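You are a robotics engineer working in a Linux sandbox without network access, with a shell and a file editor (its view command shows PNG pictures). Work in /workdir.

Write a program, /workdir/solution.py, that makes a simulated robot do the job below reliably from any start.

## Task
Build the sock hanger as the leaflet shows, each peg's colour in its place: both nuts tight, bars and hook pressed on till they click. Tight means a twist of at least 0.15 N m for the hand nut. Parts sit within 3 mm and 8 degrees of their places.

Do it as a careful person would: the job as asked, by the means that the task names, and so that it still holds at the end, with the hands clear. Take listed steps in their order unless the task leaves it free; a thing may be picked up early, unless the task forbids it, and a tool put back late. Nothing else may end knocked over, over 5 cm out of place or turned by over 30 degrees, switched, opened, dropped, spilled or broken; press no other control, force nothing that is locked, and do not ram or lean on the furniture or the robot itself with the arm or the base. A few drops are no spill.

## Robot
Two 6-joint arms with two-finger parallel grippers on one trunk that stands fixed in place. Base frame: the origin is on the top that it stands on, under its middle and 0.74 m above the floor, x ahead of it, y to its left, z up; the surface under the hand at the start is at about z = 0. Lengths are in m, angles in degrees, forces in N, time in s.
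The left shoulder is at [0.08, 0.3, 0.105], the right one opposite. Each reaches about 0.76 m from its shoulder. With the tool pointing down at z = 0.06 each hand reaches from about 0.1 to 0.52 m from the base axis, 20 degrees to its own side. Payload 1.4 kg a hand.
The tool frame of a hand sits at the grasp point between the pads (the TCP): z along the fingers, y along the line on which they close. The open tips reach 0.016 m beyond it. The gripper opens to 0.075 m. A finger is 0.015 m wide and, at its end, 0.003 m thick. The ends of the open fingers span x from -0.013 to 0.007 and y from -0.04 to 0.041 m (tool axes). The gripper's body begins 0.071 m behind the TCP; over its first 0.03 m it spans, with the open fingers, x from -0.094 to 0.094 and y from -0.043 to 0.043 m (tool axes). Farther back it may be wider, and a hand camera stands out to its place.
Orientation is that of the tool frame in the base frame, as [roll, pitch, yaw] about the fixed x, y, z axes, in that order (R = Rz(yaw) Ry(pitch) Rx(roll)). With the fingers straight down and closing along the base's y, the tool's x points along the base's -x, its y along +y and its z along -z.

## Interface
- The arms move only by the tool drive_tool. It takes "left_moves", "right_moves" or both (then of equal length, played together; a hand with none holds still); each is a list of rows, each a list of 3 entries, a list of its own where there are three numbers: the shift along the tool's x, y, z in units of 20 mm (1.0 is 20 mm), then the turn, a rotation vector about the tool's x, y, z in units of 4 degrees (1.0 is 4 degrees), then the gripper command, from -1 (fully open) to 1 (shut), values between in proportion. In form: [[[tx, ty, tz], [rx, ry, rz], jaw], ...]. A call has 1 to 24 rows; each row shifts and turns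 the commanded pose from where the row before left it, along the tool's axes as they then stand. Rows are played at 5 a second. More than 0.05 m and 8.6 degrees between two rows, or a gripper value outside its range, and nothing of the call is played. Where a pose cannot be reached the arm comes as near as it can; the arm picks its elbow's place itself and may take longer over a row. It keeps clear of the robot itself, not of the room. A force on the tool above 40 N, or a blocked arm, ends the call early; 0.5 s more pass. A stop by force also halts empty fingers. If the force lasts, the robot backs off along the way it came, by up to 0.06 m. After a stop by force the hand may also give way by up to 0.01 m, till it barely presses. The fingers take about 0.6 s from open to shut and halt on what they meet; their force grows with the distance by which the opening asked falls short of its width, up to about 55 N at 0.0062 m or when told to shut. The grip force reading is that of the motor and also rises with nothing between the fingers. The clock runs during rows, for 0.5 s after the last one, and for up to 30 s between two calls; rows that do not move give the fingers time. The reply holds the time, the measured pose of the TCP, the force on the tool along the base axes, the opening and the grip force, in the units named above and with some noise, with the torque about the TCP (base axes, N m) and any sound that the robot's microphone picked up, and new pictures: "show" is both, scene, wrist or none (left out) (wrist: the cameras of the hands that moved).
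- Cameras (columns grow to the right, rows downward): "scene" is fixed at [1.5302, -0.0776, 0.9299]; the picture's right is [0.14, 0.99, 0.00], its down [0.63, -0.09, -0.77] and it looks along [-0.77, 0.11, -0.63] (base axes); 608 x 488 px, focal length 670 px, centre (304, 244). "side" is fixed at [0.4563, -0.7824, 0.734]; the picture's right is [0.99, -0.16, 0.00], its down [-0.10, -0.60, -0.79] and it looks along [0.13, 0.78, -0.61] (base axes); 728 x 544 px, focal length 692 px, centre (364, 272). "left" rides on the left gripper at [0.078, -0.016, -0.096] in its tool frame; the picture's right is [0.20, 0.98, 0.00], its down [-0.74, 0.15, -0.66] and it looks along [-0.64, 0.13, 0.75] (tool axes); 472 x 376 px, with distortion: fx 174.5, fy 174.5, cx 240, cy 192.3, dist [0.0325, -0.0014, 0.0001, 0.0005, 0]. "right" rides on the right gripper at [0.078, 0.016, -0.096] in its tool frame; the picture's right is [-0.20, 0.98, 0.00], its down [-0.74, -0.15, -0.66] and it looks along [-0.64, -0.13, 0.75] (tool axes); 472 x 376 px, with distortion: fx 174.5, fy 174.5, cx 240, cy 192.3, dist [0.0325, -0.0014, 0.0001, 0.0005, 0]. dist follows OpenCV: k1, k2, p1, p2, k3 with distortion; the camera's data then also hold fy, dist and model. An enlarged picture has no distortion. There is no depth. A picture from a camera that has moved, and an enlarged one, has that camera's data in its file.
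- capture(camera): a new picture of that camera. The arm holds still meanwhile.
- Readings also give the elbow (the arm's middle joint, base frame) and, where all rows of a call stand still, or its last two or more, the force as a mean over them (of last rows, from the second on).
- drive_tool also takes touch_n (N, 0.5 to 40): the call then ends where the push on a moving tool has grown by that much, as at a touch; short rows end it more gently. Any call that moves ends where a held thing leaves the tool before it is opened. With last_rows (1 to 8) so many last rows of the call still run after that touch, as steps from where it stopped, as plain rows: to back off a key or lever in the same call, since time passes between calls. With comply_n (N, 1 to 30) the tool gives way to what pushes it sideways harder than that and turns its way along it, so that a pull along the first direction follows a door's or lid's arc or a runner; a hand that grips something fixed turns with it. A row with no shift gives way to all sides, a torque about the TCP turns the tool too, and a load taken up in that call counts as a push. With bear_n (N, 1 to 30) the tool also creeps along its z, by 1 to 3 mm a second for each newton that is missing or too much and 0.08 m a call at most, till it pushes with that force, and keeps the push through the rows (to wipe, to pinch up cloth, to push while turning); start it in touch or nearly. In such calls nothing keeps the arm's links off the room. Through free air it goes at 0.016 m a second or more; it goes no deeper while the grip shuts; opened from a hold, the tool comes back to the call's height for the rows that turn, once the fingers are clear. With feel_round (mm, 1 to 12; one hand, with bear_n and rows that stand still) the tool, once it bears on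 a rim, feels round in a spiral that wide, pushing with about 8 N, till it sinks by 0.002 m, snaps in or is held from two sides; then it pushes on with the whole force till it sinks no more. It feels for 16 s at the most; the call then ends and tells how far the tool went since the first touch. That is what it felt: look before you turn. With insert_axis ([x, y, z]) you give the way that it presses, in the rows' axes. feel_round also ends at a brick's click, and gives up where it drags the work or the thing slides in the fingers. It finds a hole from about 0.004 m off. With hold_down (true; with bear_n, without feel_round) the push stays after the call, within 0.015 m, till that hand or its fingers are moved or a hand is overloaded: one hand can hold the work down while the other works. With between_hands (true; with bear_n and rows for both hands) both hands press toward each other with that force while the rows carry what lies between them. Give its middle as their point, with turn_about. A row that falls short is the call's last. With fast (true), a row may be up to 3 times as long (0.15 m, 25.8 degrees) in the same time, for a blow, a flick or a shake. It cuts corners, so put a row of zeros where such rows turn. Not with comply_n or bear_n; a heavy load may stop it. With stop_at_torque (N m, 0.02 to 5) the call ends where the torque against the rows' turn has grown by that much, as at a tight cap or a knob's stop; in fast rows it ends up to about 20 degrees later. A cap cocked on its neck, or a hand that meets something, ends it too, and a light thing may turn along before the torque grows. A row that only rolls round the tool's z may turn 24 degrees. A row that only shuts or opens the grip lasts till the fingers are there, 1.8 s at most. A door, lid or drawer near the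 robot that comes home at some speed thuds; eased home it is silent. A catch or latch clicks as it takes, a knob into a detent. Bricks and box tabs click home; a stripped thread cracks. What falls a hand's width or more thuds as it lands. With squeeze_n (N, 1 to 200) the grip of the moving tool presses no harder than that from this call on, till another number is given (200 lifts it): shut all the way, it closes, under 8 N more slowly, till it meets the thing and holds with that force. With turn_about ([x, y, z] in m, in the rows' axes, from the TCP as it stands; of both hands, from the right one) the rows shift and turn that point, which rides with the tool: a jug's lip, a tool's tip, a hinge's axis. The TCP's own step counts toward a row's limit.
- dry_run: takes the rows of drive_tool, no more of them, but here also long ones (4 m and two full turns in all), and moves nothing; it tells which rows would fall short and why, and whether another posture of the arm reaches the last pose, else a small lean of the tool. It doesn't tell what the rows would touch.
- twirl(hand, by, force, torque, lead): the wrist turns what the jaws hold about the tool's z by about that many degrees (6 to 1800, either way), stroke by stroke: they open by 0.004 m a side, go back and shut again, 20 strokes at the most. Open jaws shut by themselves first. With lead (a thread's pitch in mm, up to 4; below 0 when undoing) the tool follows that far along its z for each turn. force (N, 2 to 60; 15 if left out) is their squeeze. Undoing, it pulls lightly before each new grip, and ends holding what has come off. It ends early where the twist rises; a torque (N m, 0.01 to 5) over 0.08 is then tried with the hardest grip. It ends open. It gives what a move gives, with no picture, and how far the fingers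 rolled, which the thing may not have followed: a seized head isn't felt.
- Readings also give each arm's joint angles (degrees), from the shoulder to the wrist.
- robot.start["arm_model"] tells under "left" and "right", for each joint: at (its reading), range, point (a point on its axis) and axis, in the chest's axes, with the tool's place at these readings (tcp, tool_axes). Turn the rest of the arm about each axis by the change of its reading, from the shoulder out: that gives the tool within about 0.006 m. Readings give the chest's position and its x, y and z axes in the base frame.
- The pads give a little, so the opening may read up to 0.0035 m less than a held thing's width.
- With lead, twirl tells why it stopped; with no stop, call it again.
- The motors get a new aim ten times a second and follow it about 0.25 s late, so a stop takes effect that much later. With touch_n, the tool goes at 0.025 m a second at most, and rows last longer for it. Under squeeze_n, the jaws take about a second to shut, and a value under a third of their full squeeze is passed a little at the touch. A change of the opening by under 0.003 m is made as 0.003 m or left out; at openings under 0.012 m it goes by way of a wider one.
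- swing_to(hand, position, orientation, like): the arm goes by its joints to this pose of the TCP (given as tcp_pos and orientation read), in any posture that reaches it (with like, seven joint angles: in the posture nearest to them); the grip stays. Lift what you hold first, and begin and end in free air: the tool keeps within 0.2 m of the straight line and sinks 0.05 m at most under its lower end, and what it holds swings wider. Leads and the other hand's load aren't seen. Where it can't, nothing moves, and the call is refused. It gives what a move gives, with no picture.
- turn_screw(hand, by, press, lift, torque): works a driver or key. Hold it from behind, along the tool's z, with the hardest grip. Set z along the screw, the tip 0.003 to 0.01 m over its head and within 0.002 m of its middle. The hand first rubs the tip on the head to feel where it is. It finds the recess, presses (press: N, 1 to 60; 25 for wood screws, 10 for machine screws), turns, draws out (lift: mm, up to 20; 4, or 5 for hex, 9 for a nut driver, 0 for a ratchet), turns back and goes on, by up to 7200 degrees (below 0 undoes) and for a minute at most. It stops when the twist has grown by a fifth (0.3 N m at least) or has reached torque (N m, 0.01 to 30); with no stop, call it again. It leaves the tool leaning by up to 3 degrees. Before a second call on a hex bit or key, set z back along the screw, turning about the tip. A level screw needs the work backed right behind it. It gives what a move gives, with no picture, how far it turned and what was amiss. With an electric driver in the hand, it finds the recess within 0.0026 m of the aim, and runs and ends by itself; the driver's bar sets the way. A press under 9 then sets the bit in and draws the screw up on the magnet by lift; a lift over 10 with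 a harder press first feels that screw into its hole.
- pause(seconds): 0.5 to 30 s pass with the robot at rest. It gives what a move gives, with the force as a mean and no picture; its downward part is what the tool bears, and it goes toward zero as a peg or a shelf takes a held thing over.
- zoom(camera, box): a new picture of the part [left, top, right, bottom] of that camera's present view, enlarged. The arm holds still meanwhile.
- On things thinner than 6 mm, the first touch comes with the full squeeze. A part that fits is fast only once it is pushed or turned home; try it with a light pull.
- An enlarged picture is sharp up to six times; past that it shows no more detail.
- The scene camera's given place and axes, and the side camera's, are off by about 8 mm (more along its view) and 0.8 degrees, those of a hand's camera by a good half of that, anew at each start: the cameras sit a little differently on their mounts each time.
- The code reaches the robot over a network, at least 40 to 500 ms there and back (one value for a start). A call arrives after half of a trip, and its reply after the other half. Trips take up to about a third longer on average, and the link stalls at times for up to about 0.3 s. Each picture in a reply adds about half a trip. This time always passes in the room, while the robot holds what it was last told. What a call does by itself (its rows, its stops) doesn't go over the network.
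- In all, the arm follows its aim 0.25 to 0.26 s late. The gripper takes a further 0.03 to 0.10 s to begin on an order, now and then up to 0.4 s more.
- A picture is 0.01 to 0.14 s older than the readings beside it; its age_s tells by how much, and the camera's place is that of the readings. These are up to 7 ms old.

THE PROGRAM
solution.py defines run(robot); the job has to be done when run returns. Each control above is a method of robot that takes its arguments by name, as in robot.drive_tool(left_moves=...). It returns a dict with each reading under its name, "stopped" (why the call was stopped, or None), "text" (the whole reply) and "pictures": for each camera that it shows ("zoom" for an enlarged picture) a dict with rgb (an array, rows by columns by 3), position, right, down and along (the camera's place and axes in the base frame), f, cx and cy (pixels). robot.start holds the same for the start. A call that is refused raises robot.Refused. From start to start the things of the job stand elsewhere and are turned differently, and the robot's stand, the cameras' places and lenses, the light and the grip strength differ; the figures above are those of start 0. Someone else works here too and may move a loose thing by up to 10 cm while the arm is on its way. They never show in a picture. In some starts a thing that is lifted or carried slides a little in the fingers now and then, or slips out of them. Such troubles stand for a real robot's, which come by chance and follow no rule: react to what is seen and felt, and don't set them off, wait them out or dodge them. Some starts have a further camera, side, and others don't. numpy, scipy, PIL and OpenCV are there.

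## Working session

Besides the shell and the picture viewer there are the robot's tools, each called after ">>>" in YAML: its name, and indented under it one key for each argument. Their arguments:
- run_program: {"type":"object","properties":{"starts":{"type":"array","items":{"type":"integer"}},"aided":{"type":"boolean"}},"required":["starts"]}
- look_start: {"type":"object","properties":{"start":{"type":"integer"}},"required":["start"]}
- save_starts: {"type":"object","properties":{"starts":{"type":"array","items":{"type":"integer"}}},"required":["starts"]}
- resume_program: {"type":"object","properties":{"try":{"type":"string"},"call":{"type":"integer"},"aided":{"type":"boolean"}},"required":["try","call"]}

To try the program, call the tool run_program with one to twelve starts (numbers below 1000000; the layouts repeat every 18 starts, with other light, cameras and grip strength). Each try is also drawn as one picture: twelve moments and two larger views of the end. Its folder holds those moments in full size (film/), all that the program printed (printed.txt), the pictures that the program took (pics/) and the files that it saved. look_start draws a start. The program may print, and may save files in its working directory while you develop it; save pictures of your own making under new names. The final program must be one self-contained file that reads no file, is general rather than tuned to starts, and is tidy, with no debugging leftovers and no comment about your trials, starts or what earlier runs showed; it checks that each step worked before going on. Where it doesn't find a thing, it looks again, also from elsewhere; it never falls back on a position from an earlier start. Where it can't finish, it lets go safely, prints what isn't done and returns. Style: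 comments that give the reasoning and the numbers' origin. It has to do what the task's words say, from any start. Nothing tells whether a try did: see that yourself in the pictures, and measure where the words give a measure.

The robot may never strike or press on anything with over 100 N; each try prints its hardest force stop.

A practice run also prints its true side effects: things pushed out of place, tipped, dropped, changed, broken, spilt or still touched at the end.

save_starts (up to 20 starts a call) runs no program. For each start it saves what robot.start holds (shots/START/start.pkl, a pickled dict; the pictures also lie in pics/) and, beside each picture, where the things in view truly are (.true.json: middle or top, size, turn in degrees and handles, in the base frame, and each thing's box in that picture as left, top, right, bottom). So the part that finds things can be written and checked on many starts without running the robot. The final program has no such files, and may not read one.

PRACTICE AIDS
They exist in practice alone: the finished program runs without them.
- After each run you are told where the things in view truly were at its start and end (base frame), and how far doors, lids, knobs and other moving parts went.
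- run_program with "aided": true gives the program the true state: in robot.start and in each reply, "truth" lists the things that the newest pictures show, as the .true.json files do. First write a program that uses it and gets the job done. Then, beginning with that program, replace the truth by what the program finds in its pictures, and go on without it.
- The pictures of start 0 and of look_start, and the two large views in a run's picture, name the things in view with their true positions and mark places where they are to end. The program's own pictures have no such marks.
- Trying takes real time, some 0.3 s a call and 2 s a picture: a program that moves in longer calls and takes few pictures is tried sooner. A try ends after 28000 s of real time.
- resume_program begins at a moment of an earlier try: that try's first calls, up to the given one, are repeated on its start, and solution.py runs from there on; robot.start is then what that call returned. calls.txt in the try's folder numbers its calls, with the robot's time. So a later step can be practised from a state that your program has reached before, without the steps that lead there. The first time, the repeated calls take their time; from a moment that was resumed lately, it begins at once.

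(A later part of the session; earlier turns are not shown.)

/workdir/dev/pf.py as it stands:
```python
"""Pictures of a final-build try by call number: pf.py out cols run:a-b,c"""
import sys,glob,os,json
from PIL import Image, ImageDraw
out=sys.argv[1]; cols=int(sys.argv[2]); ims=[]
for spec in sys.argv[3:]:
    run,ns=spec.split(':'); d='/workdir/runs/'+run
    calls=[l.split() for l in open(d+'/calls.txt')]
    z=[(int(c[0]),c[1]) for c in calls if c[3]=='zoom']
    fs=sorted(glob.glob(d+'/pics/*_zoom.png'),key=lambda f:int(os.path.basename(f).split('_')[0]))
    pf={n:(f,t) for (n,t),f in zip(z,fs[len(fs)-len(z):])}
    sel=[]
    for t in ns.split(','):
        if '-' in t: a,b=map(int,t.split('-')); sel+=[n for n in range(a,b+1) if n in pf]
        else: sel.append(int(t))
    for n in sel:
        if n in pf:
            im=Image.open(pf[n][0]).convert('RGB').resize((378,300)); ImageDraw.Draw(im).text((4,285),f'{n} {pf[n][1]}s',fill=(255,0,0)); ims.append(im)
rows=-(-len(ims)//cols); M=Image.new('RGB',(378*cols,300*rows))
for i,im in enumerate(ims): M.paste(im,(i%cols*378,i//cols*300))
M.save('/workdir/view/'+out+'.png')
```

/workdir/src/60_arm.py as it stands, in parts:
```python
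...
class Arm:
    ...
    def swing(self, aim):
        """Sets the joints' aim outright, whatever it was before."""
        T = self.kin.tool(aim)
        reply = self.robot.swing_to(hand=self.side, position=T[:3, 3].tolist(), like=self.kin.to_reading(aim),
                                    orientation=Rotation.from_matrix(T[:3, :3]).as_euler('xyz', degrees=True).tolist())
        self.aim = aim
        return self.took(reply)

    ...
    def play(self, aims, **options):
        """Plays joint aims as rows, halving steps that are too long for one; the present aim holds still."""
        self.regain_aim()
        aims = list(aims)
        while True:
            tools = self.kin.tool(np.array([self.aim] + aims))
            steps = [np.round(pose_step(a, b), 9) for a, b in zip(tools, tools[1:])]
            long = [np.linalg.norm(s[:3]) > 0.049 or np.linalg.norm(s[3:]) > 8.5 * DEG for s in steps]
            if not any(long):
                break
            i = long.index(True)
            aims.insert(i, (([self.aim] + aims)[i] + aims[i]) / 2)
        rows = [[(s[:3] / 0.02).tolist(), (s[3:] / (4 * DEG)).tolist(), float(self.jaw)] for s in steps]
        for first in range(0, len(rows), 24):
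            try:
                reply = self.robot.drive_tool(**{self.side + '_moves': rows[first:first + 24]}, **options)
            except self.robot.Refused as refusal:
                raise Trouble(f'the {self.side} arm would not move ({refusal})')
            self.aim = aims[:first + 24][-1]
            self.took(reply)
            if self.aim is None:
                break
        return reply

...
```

```bash
cd /workdir && cat src/85_job.py
```

```text
# ---------------------------------------------------------------- the job

def stations(base, goals, entry=0, drops=(0,)):
    """Ends for a part. Letting it go higher up (mm), to slide down the rest, is a last resort."""
    return [Station(base, goal, entry * MM, drop * MM, drop / 7) for goal in goals for drop in drops]


ANY_TURN = range(0, 360, 20)


class Job(Handling):
    # --- the leaflet

    def fit_leaflet(self, cameras, doubt):
        self.leaflet.cov = doubt
        region = cube(apply(self.leaflet.world(), self.leaflet.shape.middle), (0.23, 0.23, 0.16))
        fit = self.fit([(camera, region) for camera in cameras], [self.leaflet], self.things, 2)
        say('leaflet', pose_step(KIT, self.leaflet.world()) * MMD)
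        return fit

    def see_leaflet(self, arm, doubt):
        """The hand's camera is so near the board that its view may not fit; then the fixed ones have to do."""
        return any(self.keep(self.fit_leaflet(cameras, doubt), self.leaflet, 0.55)
                   for cameras in (self.fixed + [arm.camera], self.fixed))

    def check_leaflet_held(self, arm):
        """The board is too thin for the jaws' reading to tell, and it may slide in them. The views can't
        tell that from an error of the arm, so the arm isn't calibrated by them."""
        for doubt in (slid(self.leaflet, 6, 5) + spread(3, 1), spread(20, 8)):
            fit = self.fit_leaflet(self.fixed, doubt)
            T = self.leaflet.world()
            fit.undo()
            if fit.agrees() and fit.shows(self.leaflet, 0.55) and T[2, 3] > 0.008:
                self.leaflet.T = inv(arm.hand.T) @ T
                return
        raise Trouble('the leaflet is not seen in the hand')

    def carry_leaflet(self, arm, hold, goal):
        """It is carried slowly and nearly upright, as it hangs from the grip by a long lever."""
        leaflet, start = self.leaflet, self.leaflet.T
        arm.slide(start @ hold.reach)
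        arm.settle(start @ hold.reach, tries=2)
        arm.set_jaws(0, 200)
        self.attach(arm, leaflet, hold)
        arm.bear(-2.75 * UP, apply(leaflet.T, (0, -0.085, 0.08)))  # its weight, at its centre of mass
        arm.slide(self.carrying(arm, shift(z=0.03) @ start), 0.3, free=False)
        self.check_leaflet_held(arm)
        self.travel(arm, shift(z=0.06) @ goal @ hold.T, pace=0.45, room=0.025, lean=18 * DEG)
        self.check_leaflet_held(arm)
        arm.slide(self.carrying(arm, shift(z=0.02) @ goal), 0.3)
        arm.slide(self.carrying(arm, shift(z=-0.006) @ goal), 0.2, free=False)
        arm.bear()
        arm.nudge(arm.hand.T, free=False)  # so that the hand doesn't sink on as it opens
        self.detach(arm, ROOM)
        leaflet.T = goal.copy()

    def shift_leaflet(self, arm, hold, goal):
        """Whatever happens, the hand leaves along the board, as any other way would push it off its place."""
        self.travel(arm, self.leaflet.T @ hold.hover, hold.opening)
        if not self.see_leaflet(arm, standing(5, 1)):
            raise Trouble('the leaflet is not where it was')
        if self.leaflet_home is None:
            self.leaflet_home = self.leaflet.T
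        try:
            self.carry_leaflet(arm, hold, goal)
        finally:
            self.lower(arm)
            arm.set_jaws(hold.opening)
            arm.slide(arm.hand.T @ inv(hold.T) @ hold.hover)
        if not self.see_leaflet(arm, standing(6, 2)):
            raise Trouble('the leaflet is not where it was left')

    def refind_leaflet(self):
        last, steps = self.leaflet.world(), self.random.standard_normal((60, 3)) * np.linspace(0, 1, 60)[:, None]
        guesses = poses(turns(2, yaw_of(last) + 15 * DEG * steps[:, 2]), (last[:3, 3] + 0.06 * steps) * (1, 1, 0))
        self.things.remove(self.leaflet)
        if self.find_leaflet(self.fixed, 0.55, guesses):
            return True
        self.things.append(self.leaflet)
        return False

    def parking(self):
        """Places on the table's corner beside the left arm, with the leaflet's centre of mass 5 cm inside the edges."""
        return [pose(rot_z(turn * DEG), apply(self.arms[0].base(), (x, y, 0)) * (1, 1, 0)) @ shift(y=0.085)
                for turn, x, y in ((11, 0.152, 0.568), (15, 0.15, 0.575))]

    def move_leaflet(self, goals):
        """Brings it to one of the goals, the first if it can be; the limits are well inside the task's 5 cm and 30 degrees."""
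        arm = self.arms[0]
        ends, relays = ([Station(ROOM, T, 0.045, cost=2 * rank) for rank, T in enumerate(Ts)] for Ts in (goals, self.parking()))
        self.rest(self.other(arm))
        for _ in range(6):
            way = self.plan([self.leaflet], ends, HOLDS['leaflet'], arms=[arm])
            if len(way) == 1:
                way = self.plan([self.leaflet], ends, HOLDS['leaflet'], relays, [arm])
            if len(way) == 1:
                break
            *_, hold, end = way
            try:
                self.shift_leaflet(arm, hold, end.goal)
            except Trouble as trouble:
                trouble.report()
                say('TROUBLE', trouble)
                hold.cost += 2
                if not self.refind_leaflet():
                    continue
            miss = pose_step(end.goal, self.leaflet.T)
            if end in ends and np.linalg.norm(miss[:2]) < 0.02 and abs(miss[5]) < 6 * DEG:
                return
        raise Trouble('the leaflet could not be moved')

    # --- the steps

    def read_leaflet(self):
        cameras = self.fixed
        for attempt in range(3):
            if attempt:
                cameras = self.look_across()
                self.see_leaflet(self.arms[0], standing(10, 3))
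            self.colours = next(filter(None, map(self.read_colours, cameras)), None)
            if self.colours:
                return
        raise Trouble('the leaflet can\'t be read')

    def park_leaflet(self):
        """The leaflet stands between the right arm and the tray, so it waits beside the left arm."""
        self.move_leaflet(self.parking())

    def return_leaflet(self):
        """If it stood very askew, at the end of the arm's reach, it is set back a little straighter."""
        straighter = pose(rot_z(-0.5 * yaw_of(inv(self.tray.T) @ self.leaflet_home)))
        self.move_leaflet([self.leaflet_home, self.leaflet_home @ shift(y=-0.09) @ straighter @ shift(y=0.09)])
        self.leaflet_home = None

    def set_out_nuts(self):
        """Once the bars are on, an arm gets at a nut only in the gap between the inner bars, on its own side."""
        nuts = self.named('nut', self.tray)
        for x, y in ((20, 100), (0, -100)):
            nut = min(nuts, key=lambda nut: np.hypot(*(nut.T[:2, 3] / MM - (x, y))))
            nuts.remove(nut)
            if np.hypot(*(nut.T[:2, 3] / MM - (x, y))) > 15:
                self.bring([nut], stations(self.tray, places(x, y, MAT_TOP, ANY_TURN)))

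    def put_bars(self):
        """Two looks at the tray calibrate the right arm first. Then the bars go on from the far end."""
        clues = []
        for x in (-0.02, 0.2):
            clues += self.hand_clues(self.arms[1:], apply(self.tray.T, (x, 0, 0.05)), 0.13, clues)
        self.bars = [self.bring(self.named('bar', self.tray), stations(self.spine, places(x, 0, 0), TENON_HEIGHT, [3]))
                     for x in (-TENONS[1], -TENONS[0], TENONS[0], TENONS[1])]

    def press_home(self, team):
        """Presses till each part has clicked, each time in a stronger hold, and looks at them."""
        for attempt in range(4):
            try:
                self.press(team, 0.5 * (1 + attempt))
                self.refit_tray()
                for arm, part in team.items():
                    part.T[2, 3] = self.ends[part][0].goal[2, 3] if part in self.fast else part.T[2, 3]
                    part.T[:3, :3] = rot_z(round(yaw_of(part.T) / math.pi) * math.pi)
                    self.check(arm, part)
            except Trouble as trouble:
                trouble.report()
                say('TROUBLE', trouble)
                for part in set(team.values()) - self.fast:
                    self.restore(part)
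            if self.fast.issuperset(team.values()):
                return
        raise Trouble('no click was heard')

    def press_bars(self):
        """The spine would tip in its cradle if an outer bar were pressed alone."""
        left, right = self.arms
        for team in ({right: self.bars[3], left: self.bars[0]}, {right: self.bars[2]}, {right: self.bars[1]}):
            self.press_home(team)

    def put_post(self):
        self.bring(self.named('post', self.tray), stations(self.spine, places(0, 0, 0), STUD_HEIGHT, [1]))

    def tighten(self, nut):
        """Runs a nut down in a light grip, counting the turns, and then twists it in a hard one till the
        wrist feels twice the twist that is asked for. The pads hold about 0.01 N m for each newton."""
        def stud():
            return shift(*apply(self.spine.world(), (math.copysign(STUD * MM, nut.T[0, 3]), 0, 0)))

        stroke, arm = max(((self.stroke(arm, nut, stud()[:3, 3]), arm) for arm in self.arms), key=lambda pair: len(pair[0]))
        if len(stroke) < 8:
            raise Trouble('neither arm can turn the nut')
        to_go, stops, squeeze = (nut.T[2, 3] / MM - PLATE - 0.3) * 2 * math.pi, [], 40  # the pitch is 1 mm
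        self.rest(self.other(arm))
        self.travel(arm, arm.hover(stud() @ stroke[0]), NUT_OPENING)
        try:
            for count in range(int(10 * 360 / (3 * len(stroke)))):
                if count % 5 == 0 or stops:
                    nut.cov, self.spine.cov = spread((0.3, 0.3, 1), 0.3), spine_doubt()
                    self.keep(self.look(arm, cube(nut.world()[:3, 3], 0.06), [nut, self.spine]))
                    say('nut', nut.T[:3, 3] * 1e3, round(to_go / DEG))
                if to_go > 0:
                    turned, _ = self.turn(arm, stud() @ stroke, 15, 1.25)
                else:
                    turned, stopped = self.turn(arm, stud() @ stroke, squeeze, 0.8, stop_at_torque=0.3)
                    stops.append(stopped)
                    squeeze += 5 * (to_go < -200 * DEG and not stopped)
                    if stops[-2:] == [True, True] or sum(stops) == 3:  # a single stop could be the joints' friction
                        self.fast.add(nut)
                        return
                to_go -= turned
                nut.T[2, 3] = max(PLATE * MM, nut.T[2, 3] - turned / (2 * math.pi) * MM)
        finally:
            self.back_off(arm, NUT_OPENING)
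            self.refit_tray()

    def put_nut(self, side):
        ends = stations(self.spine, places(side * STUD, 0, PLATE, ANY_TURN), STUD_HEIGHT - PLATE, [10])
        nut = self.bring(self.named('nut', self.tray), ends)
        for _ in range(3):
            try:
                self.tighten(nut)
            except Trouble as trouble:
                trouble.report()
                say('TROUBLE', trouble)
                self.restore(nut)
            if nut in self.fast:
                return
        raise Trouble('the nut did not get tight')

    def put_pegs(self, group):
        """A peg hangs in its eye by its head, so it can be let go a few millimetres above its place."""
        for x, y in EYES[group]:
            base, goals = self.spine, places(x, 0, 0)
            if y:
                base = min(self.bars, key=lambda bar: abs(bar.T[0, 3] - x * MM))
                goals = places(0, y * np.sign(base.T[0, 0]), BEAM)
            self.bring(self.named(self.colours[group], self.tray), stations(base, goals, PEG_LENGTH, (4, 11, 18, 25)))

    def put_hook(self):
        ends = stations(self.spine, places(0, 0, COLUMN_TOP, [0]), POST_TOP - COLUMN_TOP, [5])
        self.press_home({self.arms[0]: self.bring(self.named('hook', self.tray), ends)})

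    def clear_hands(self):
        for arm in self.arms:
            self.rest(arm)

    def look_over(self):
        """With the hands clear, makes sure that each part is still in its place."""
        self.clear_hands()
        region = apply(self.spine.world(), cube((0, 0, 0.02), (0.19, 0.1, 0.08)))
        self.spine.cov = spread(0.7, (2.5, 0.2, 0.2))
        self.keep(self.fit([(camera, region) for camera in self.fixed], [self.spine], self.kit()))
        for part in self.strays([part for part in self.ends if self.spine in part.chain()], region):
            self.restore(part)
        self.clear_hands()

    def give_up(self):
        """Leaves things as tidy as they can be left; one failure doesn't keep it from the rest."""
        for arm in self.arms:
                if arm.load is not None:
                    self.unload(arm)
            if self.leaflet_home is not None:
                self.return_leaflet()
            self.clear_hands()

    def steps(self):
        """The leaflet goes back before the hook goes on, as the hook would stand in its way."""
        return [('finding the things', self.survey),
                ('reading the leaflet', self.read_leaflet),
                ('moving the leaflet aside', self.park_leaflet),
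                ('setting out the nuts', self.set_out_nuts),
                ('setting the bars on the spine', self.put_bars),
                ('pressing the bars home', self.press_bars),
                ('setting the post on the studs', self.put_post),
                ('the first nut', lambda: self.put_nut(1)),
                ('the second nut', lambda: self.put_nut(-1)),
                ('the outer bars\' pegs', lambda: self.put_pegs(0)),
                ('the inner bars\' pegs', lambda: self.put_pegs(1)),
                ('the spine\'s pegs', lambda: self.put_pegs(2)),
                ('looking the hanger over', self.look_over),
                ('putting the leaflet back', self.return_leaflet),
                ('the hook', self.put_hook),
                ('the last look', self.look_over)]


def run(robot):
    job = Job(robot)
    steps = job.steps()
    try:
        while steps:
            steps[0][1]()
            steps.pop(0)
        print('The hanger is built.')
    except Exception as trouble:  # whatever it is, the hands are not to be left holding something
        print(f'Stopped, as {trouble}. Not done:', ', '.join(what for what, _ in steps))
        job.give_up()
```

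```bash
cd /workdir && python3 dev/pf.py m89 5 055_start812346:120-215; awk '$1>=118 && $1<=365' runs/055_start812346/calls.txt | awk '{printf "%s:%d:%s ", $1,$2,$4} END{print ""}' | sed 's/drive_tool/d/g; s/zoom/Z/g; s/swing_to/sw/g' | fold -w 200
```

```text
118:178:d 119:179:d 120:180:Z 121:180:Z 122:181:Z 123:181:Z 124:182:Z 125:182:Z 126:186:d 127:186:Z 128:186:Z 129:188:Z 130:189:Z 131:195:d 132:197:pause 133:197:Z 134:197:Z 135:199:d 136:200:pause 13
7:201:Z 138:202:sw 139:204:d 140:205:d 141:207:d 142:212:d 143:215:d 144:215:Z 145:215:Z 146:215:Z 147:217:d 148:219:d 149:220:d 150:220:Z 151:221:Z 152:222:d 153:223:d 154:223:Z 155:224:Z 156:224:Z 1
57:225:Z 158:225:Z 159:226:Z 160:235:d 161:235:Z 162:235:Z 163:237:Z 164:237:Z 165:249:d 166:249:Z 167:249:Z 168:251:d 169:251:Z 170:252:sw 171:255:d 172:256:d 173:258:d 174:261:d 175:261:Z 176:261:Z 
177:262:Z 178:264:d 179:265:d 180:266:d 181:266:Z 182:267:Z 183:267:Z 184:267:Z 185:268:Z 186:268:Z 187:269:Z 188:269:Z 189:273:d 190:273:Z 191:273:Z 192:274:Z 193:274:Z 194:287:d 195:287:Z 196:288:Z 
197:289:d 198:289:Z 199:290:sw 200:291:sw 201:292:sw 202:293:sw 203:294:sw 204:295:sw 205:297:d 206:298:d 207:299:sw 208:300:d 209:301:d 210:302:Z 211:302:Z 212:302:Z 213:303:Z 214:303:Z 215:304:Z 216
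:310:d 217:310:Z 218:310:Z 219:312:Z 220:312:Z 221:322:d 222:322:Z 223:323:Z 224:324:d 225:325:Z 226:326:sw 227:327:sw 228:329:d 229:330:d 230:331:d 231:336:d 232:337:d 233:338:Z 234:338:Z 235:338:Z 2
36:343:d 237:344:d 238:346:d 239:346:Z 240:346:Z 241:347:d 242:349:d 243:349:Z 244:349:Z 245:350:Z 246:350:Z 247:351:Z 248:351:Z 249:358:d 250:358:Z 251:358:Z 252:360:Z 253:360:Z 254:370:d 255:375:d 2
56:376:pause 257:377:Z 258:377:Z 259:378:d 260:379:d 261:380:Z 262:380:Z 263:381:Z 264:381:Z 265:381:Z 266:382:Z 267:388:d 268:391:d 269:392:Z 270:392:Z 271:394:Z 272:394:Z 273:406:d 274:406:Z 275:406
:Z 276:408:d 277:408:Z 278:409:sw 279:410:sw 280:411:sw 281:412:sw 282:413:sw 283:414:sw 284:416:d 285:418:d 286:419:d 287:423:d 288:423:sw 289:425:d 290:426:d 291:426:Z 292:426:Z 293:427:Z 294:427:Z 
295:428:Z 296:428:Z 297:435:d 298:440:d 299:440:Z 300:440:Z 301:445:Z 302:445:Z 303:462:d 304:468:d 305:470:d 306:470:Z 307:470:Z 308:472:d 309:472:Z 310:473:sw 311:474:sw 312:475:sw 313:476:sw 314:47
7:sw 315:478:sw 316:479:d 317:480:d 318:481:d 319:488:d 320:491:d 321:492:Z 322:492:Z 323:492:Z 324:495:d 325:496:d 326:498:d 327:498:Z 328:498:Z 329:499:Z 330:499:Z 331:500:Z 332:500:Z 333:501:Z 334:
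501:Z 335:505:d 336:508:d 337:509:Z 338:509:Z 339:510:Z 340:510:Z 341:526:d 342:530:d 343:530:Z 344:530:Z 345:532:d 346:532:Z 347:533:sw 348:535:d 349:536:d 350:537:d 351:541:d 352:541:Z 353:542:Z 354
:542:Z 355:543:sw 356:543:Z 357:544:Z 358:545:sw 359:546:sw 360:546:Z 361:547:Z 362:548:d 363:549:d 364:549:Z 365:550:Z 
```

View /workdir/view/m89.png

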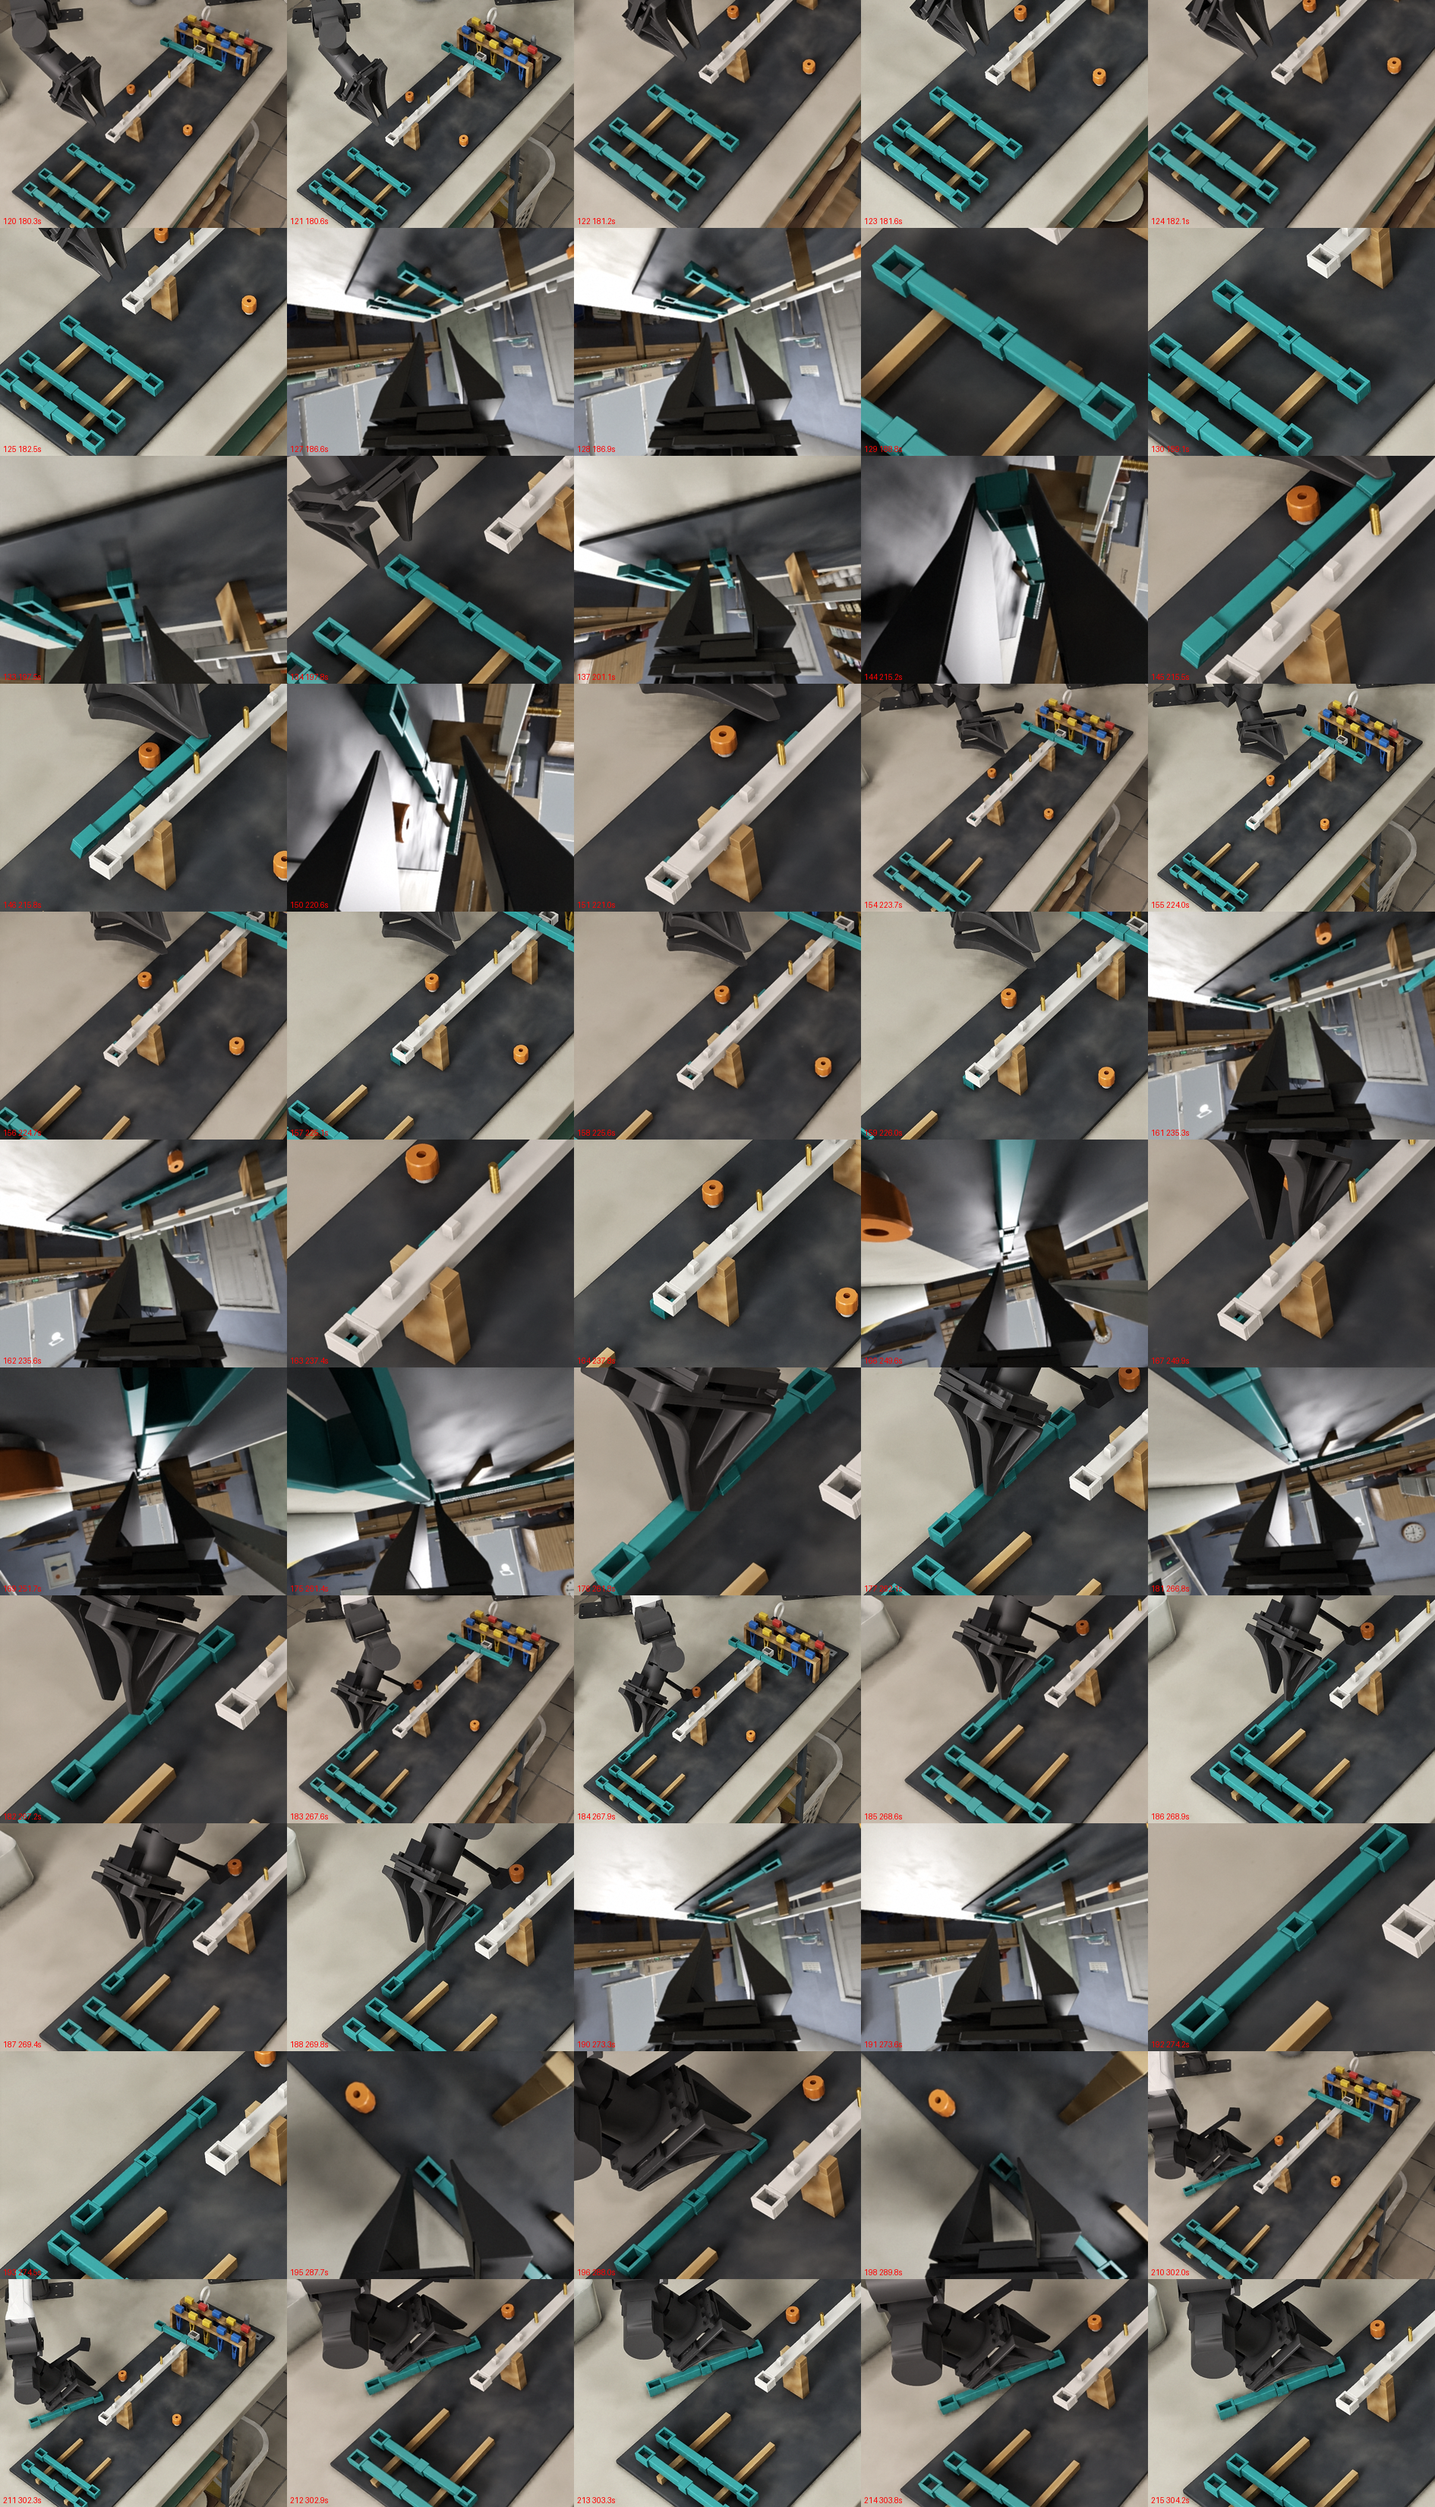

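```bash
cd /workdir && python3 dev/pf.py m90 5 055_start812346:109,111,219,222,223,225,233,234,235,239,240,243,244,250,252,257,258,261,262,269,271,274,275,277,291,292,299,301,306,307,309,321,322,323,327,328,331,332,337,339
```

```text
(no output)
```

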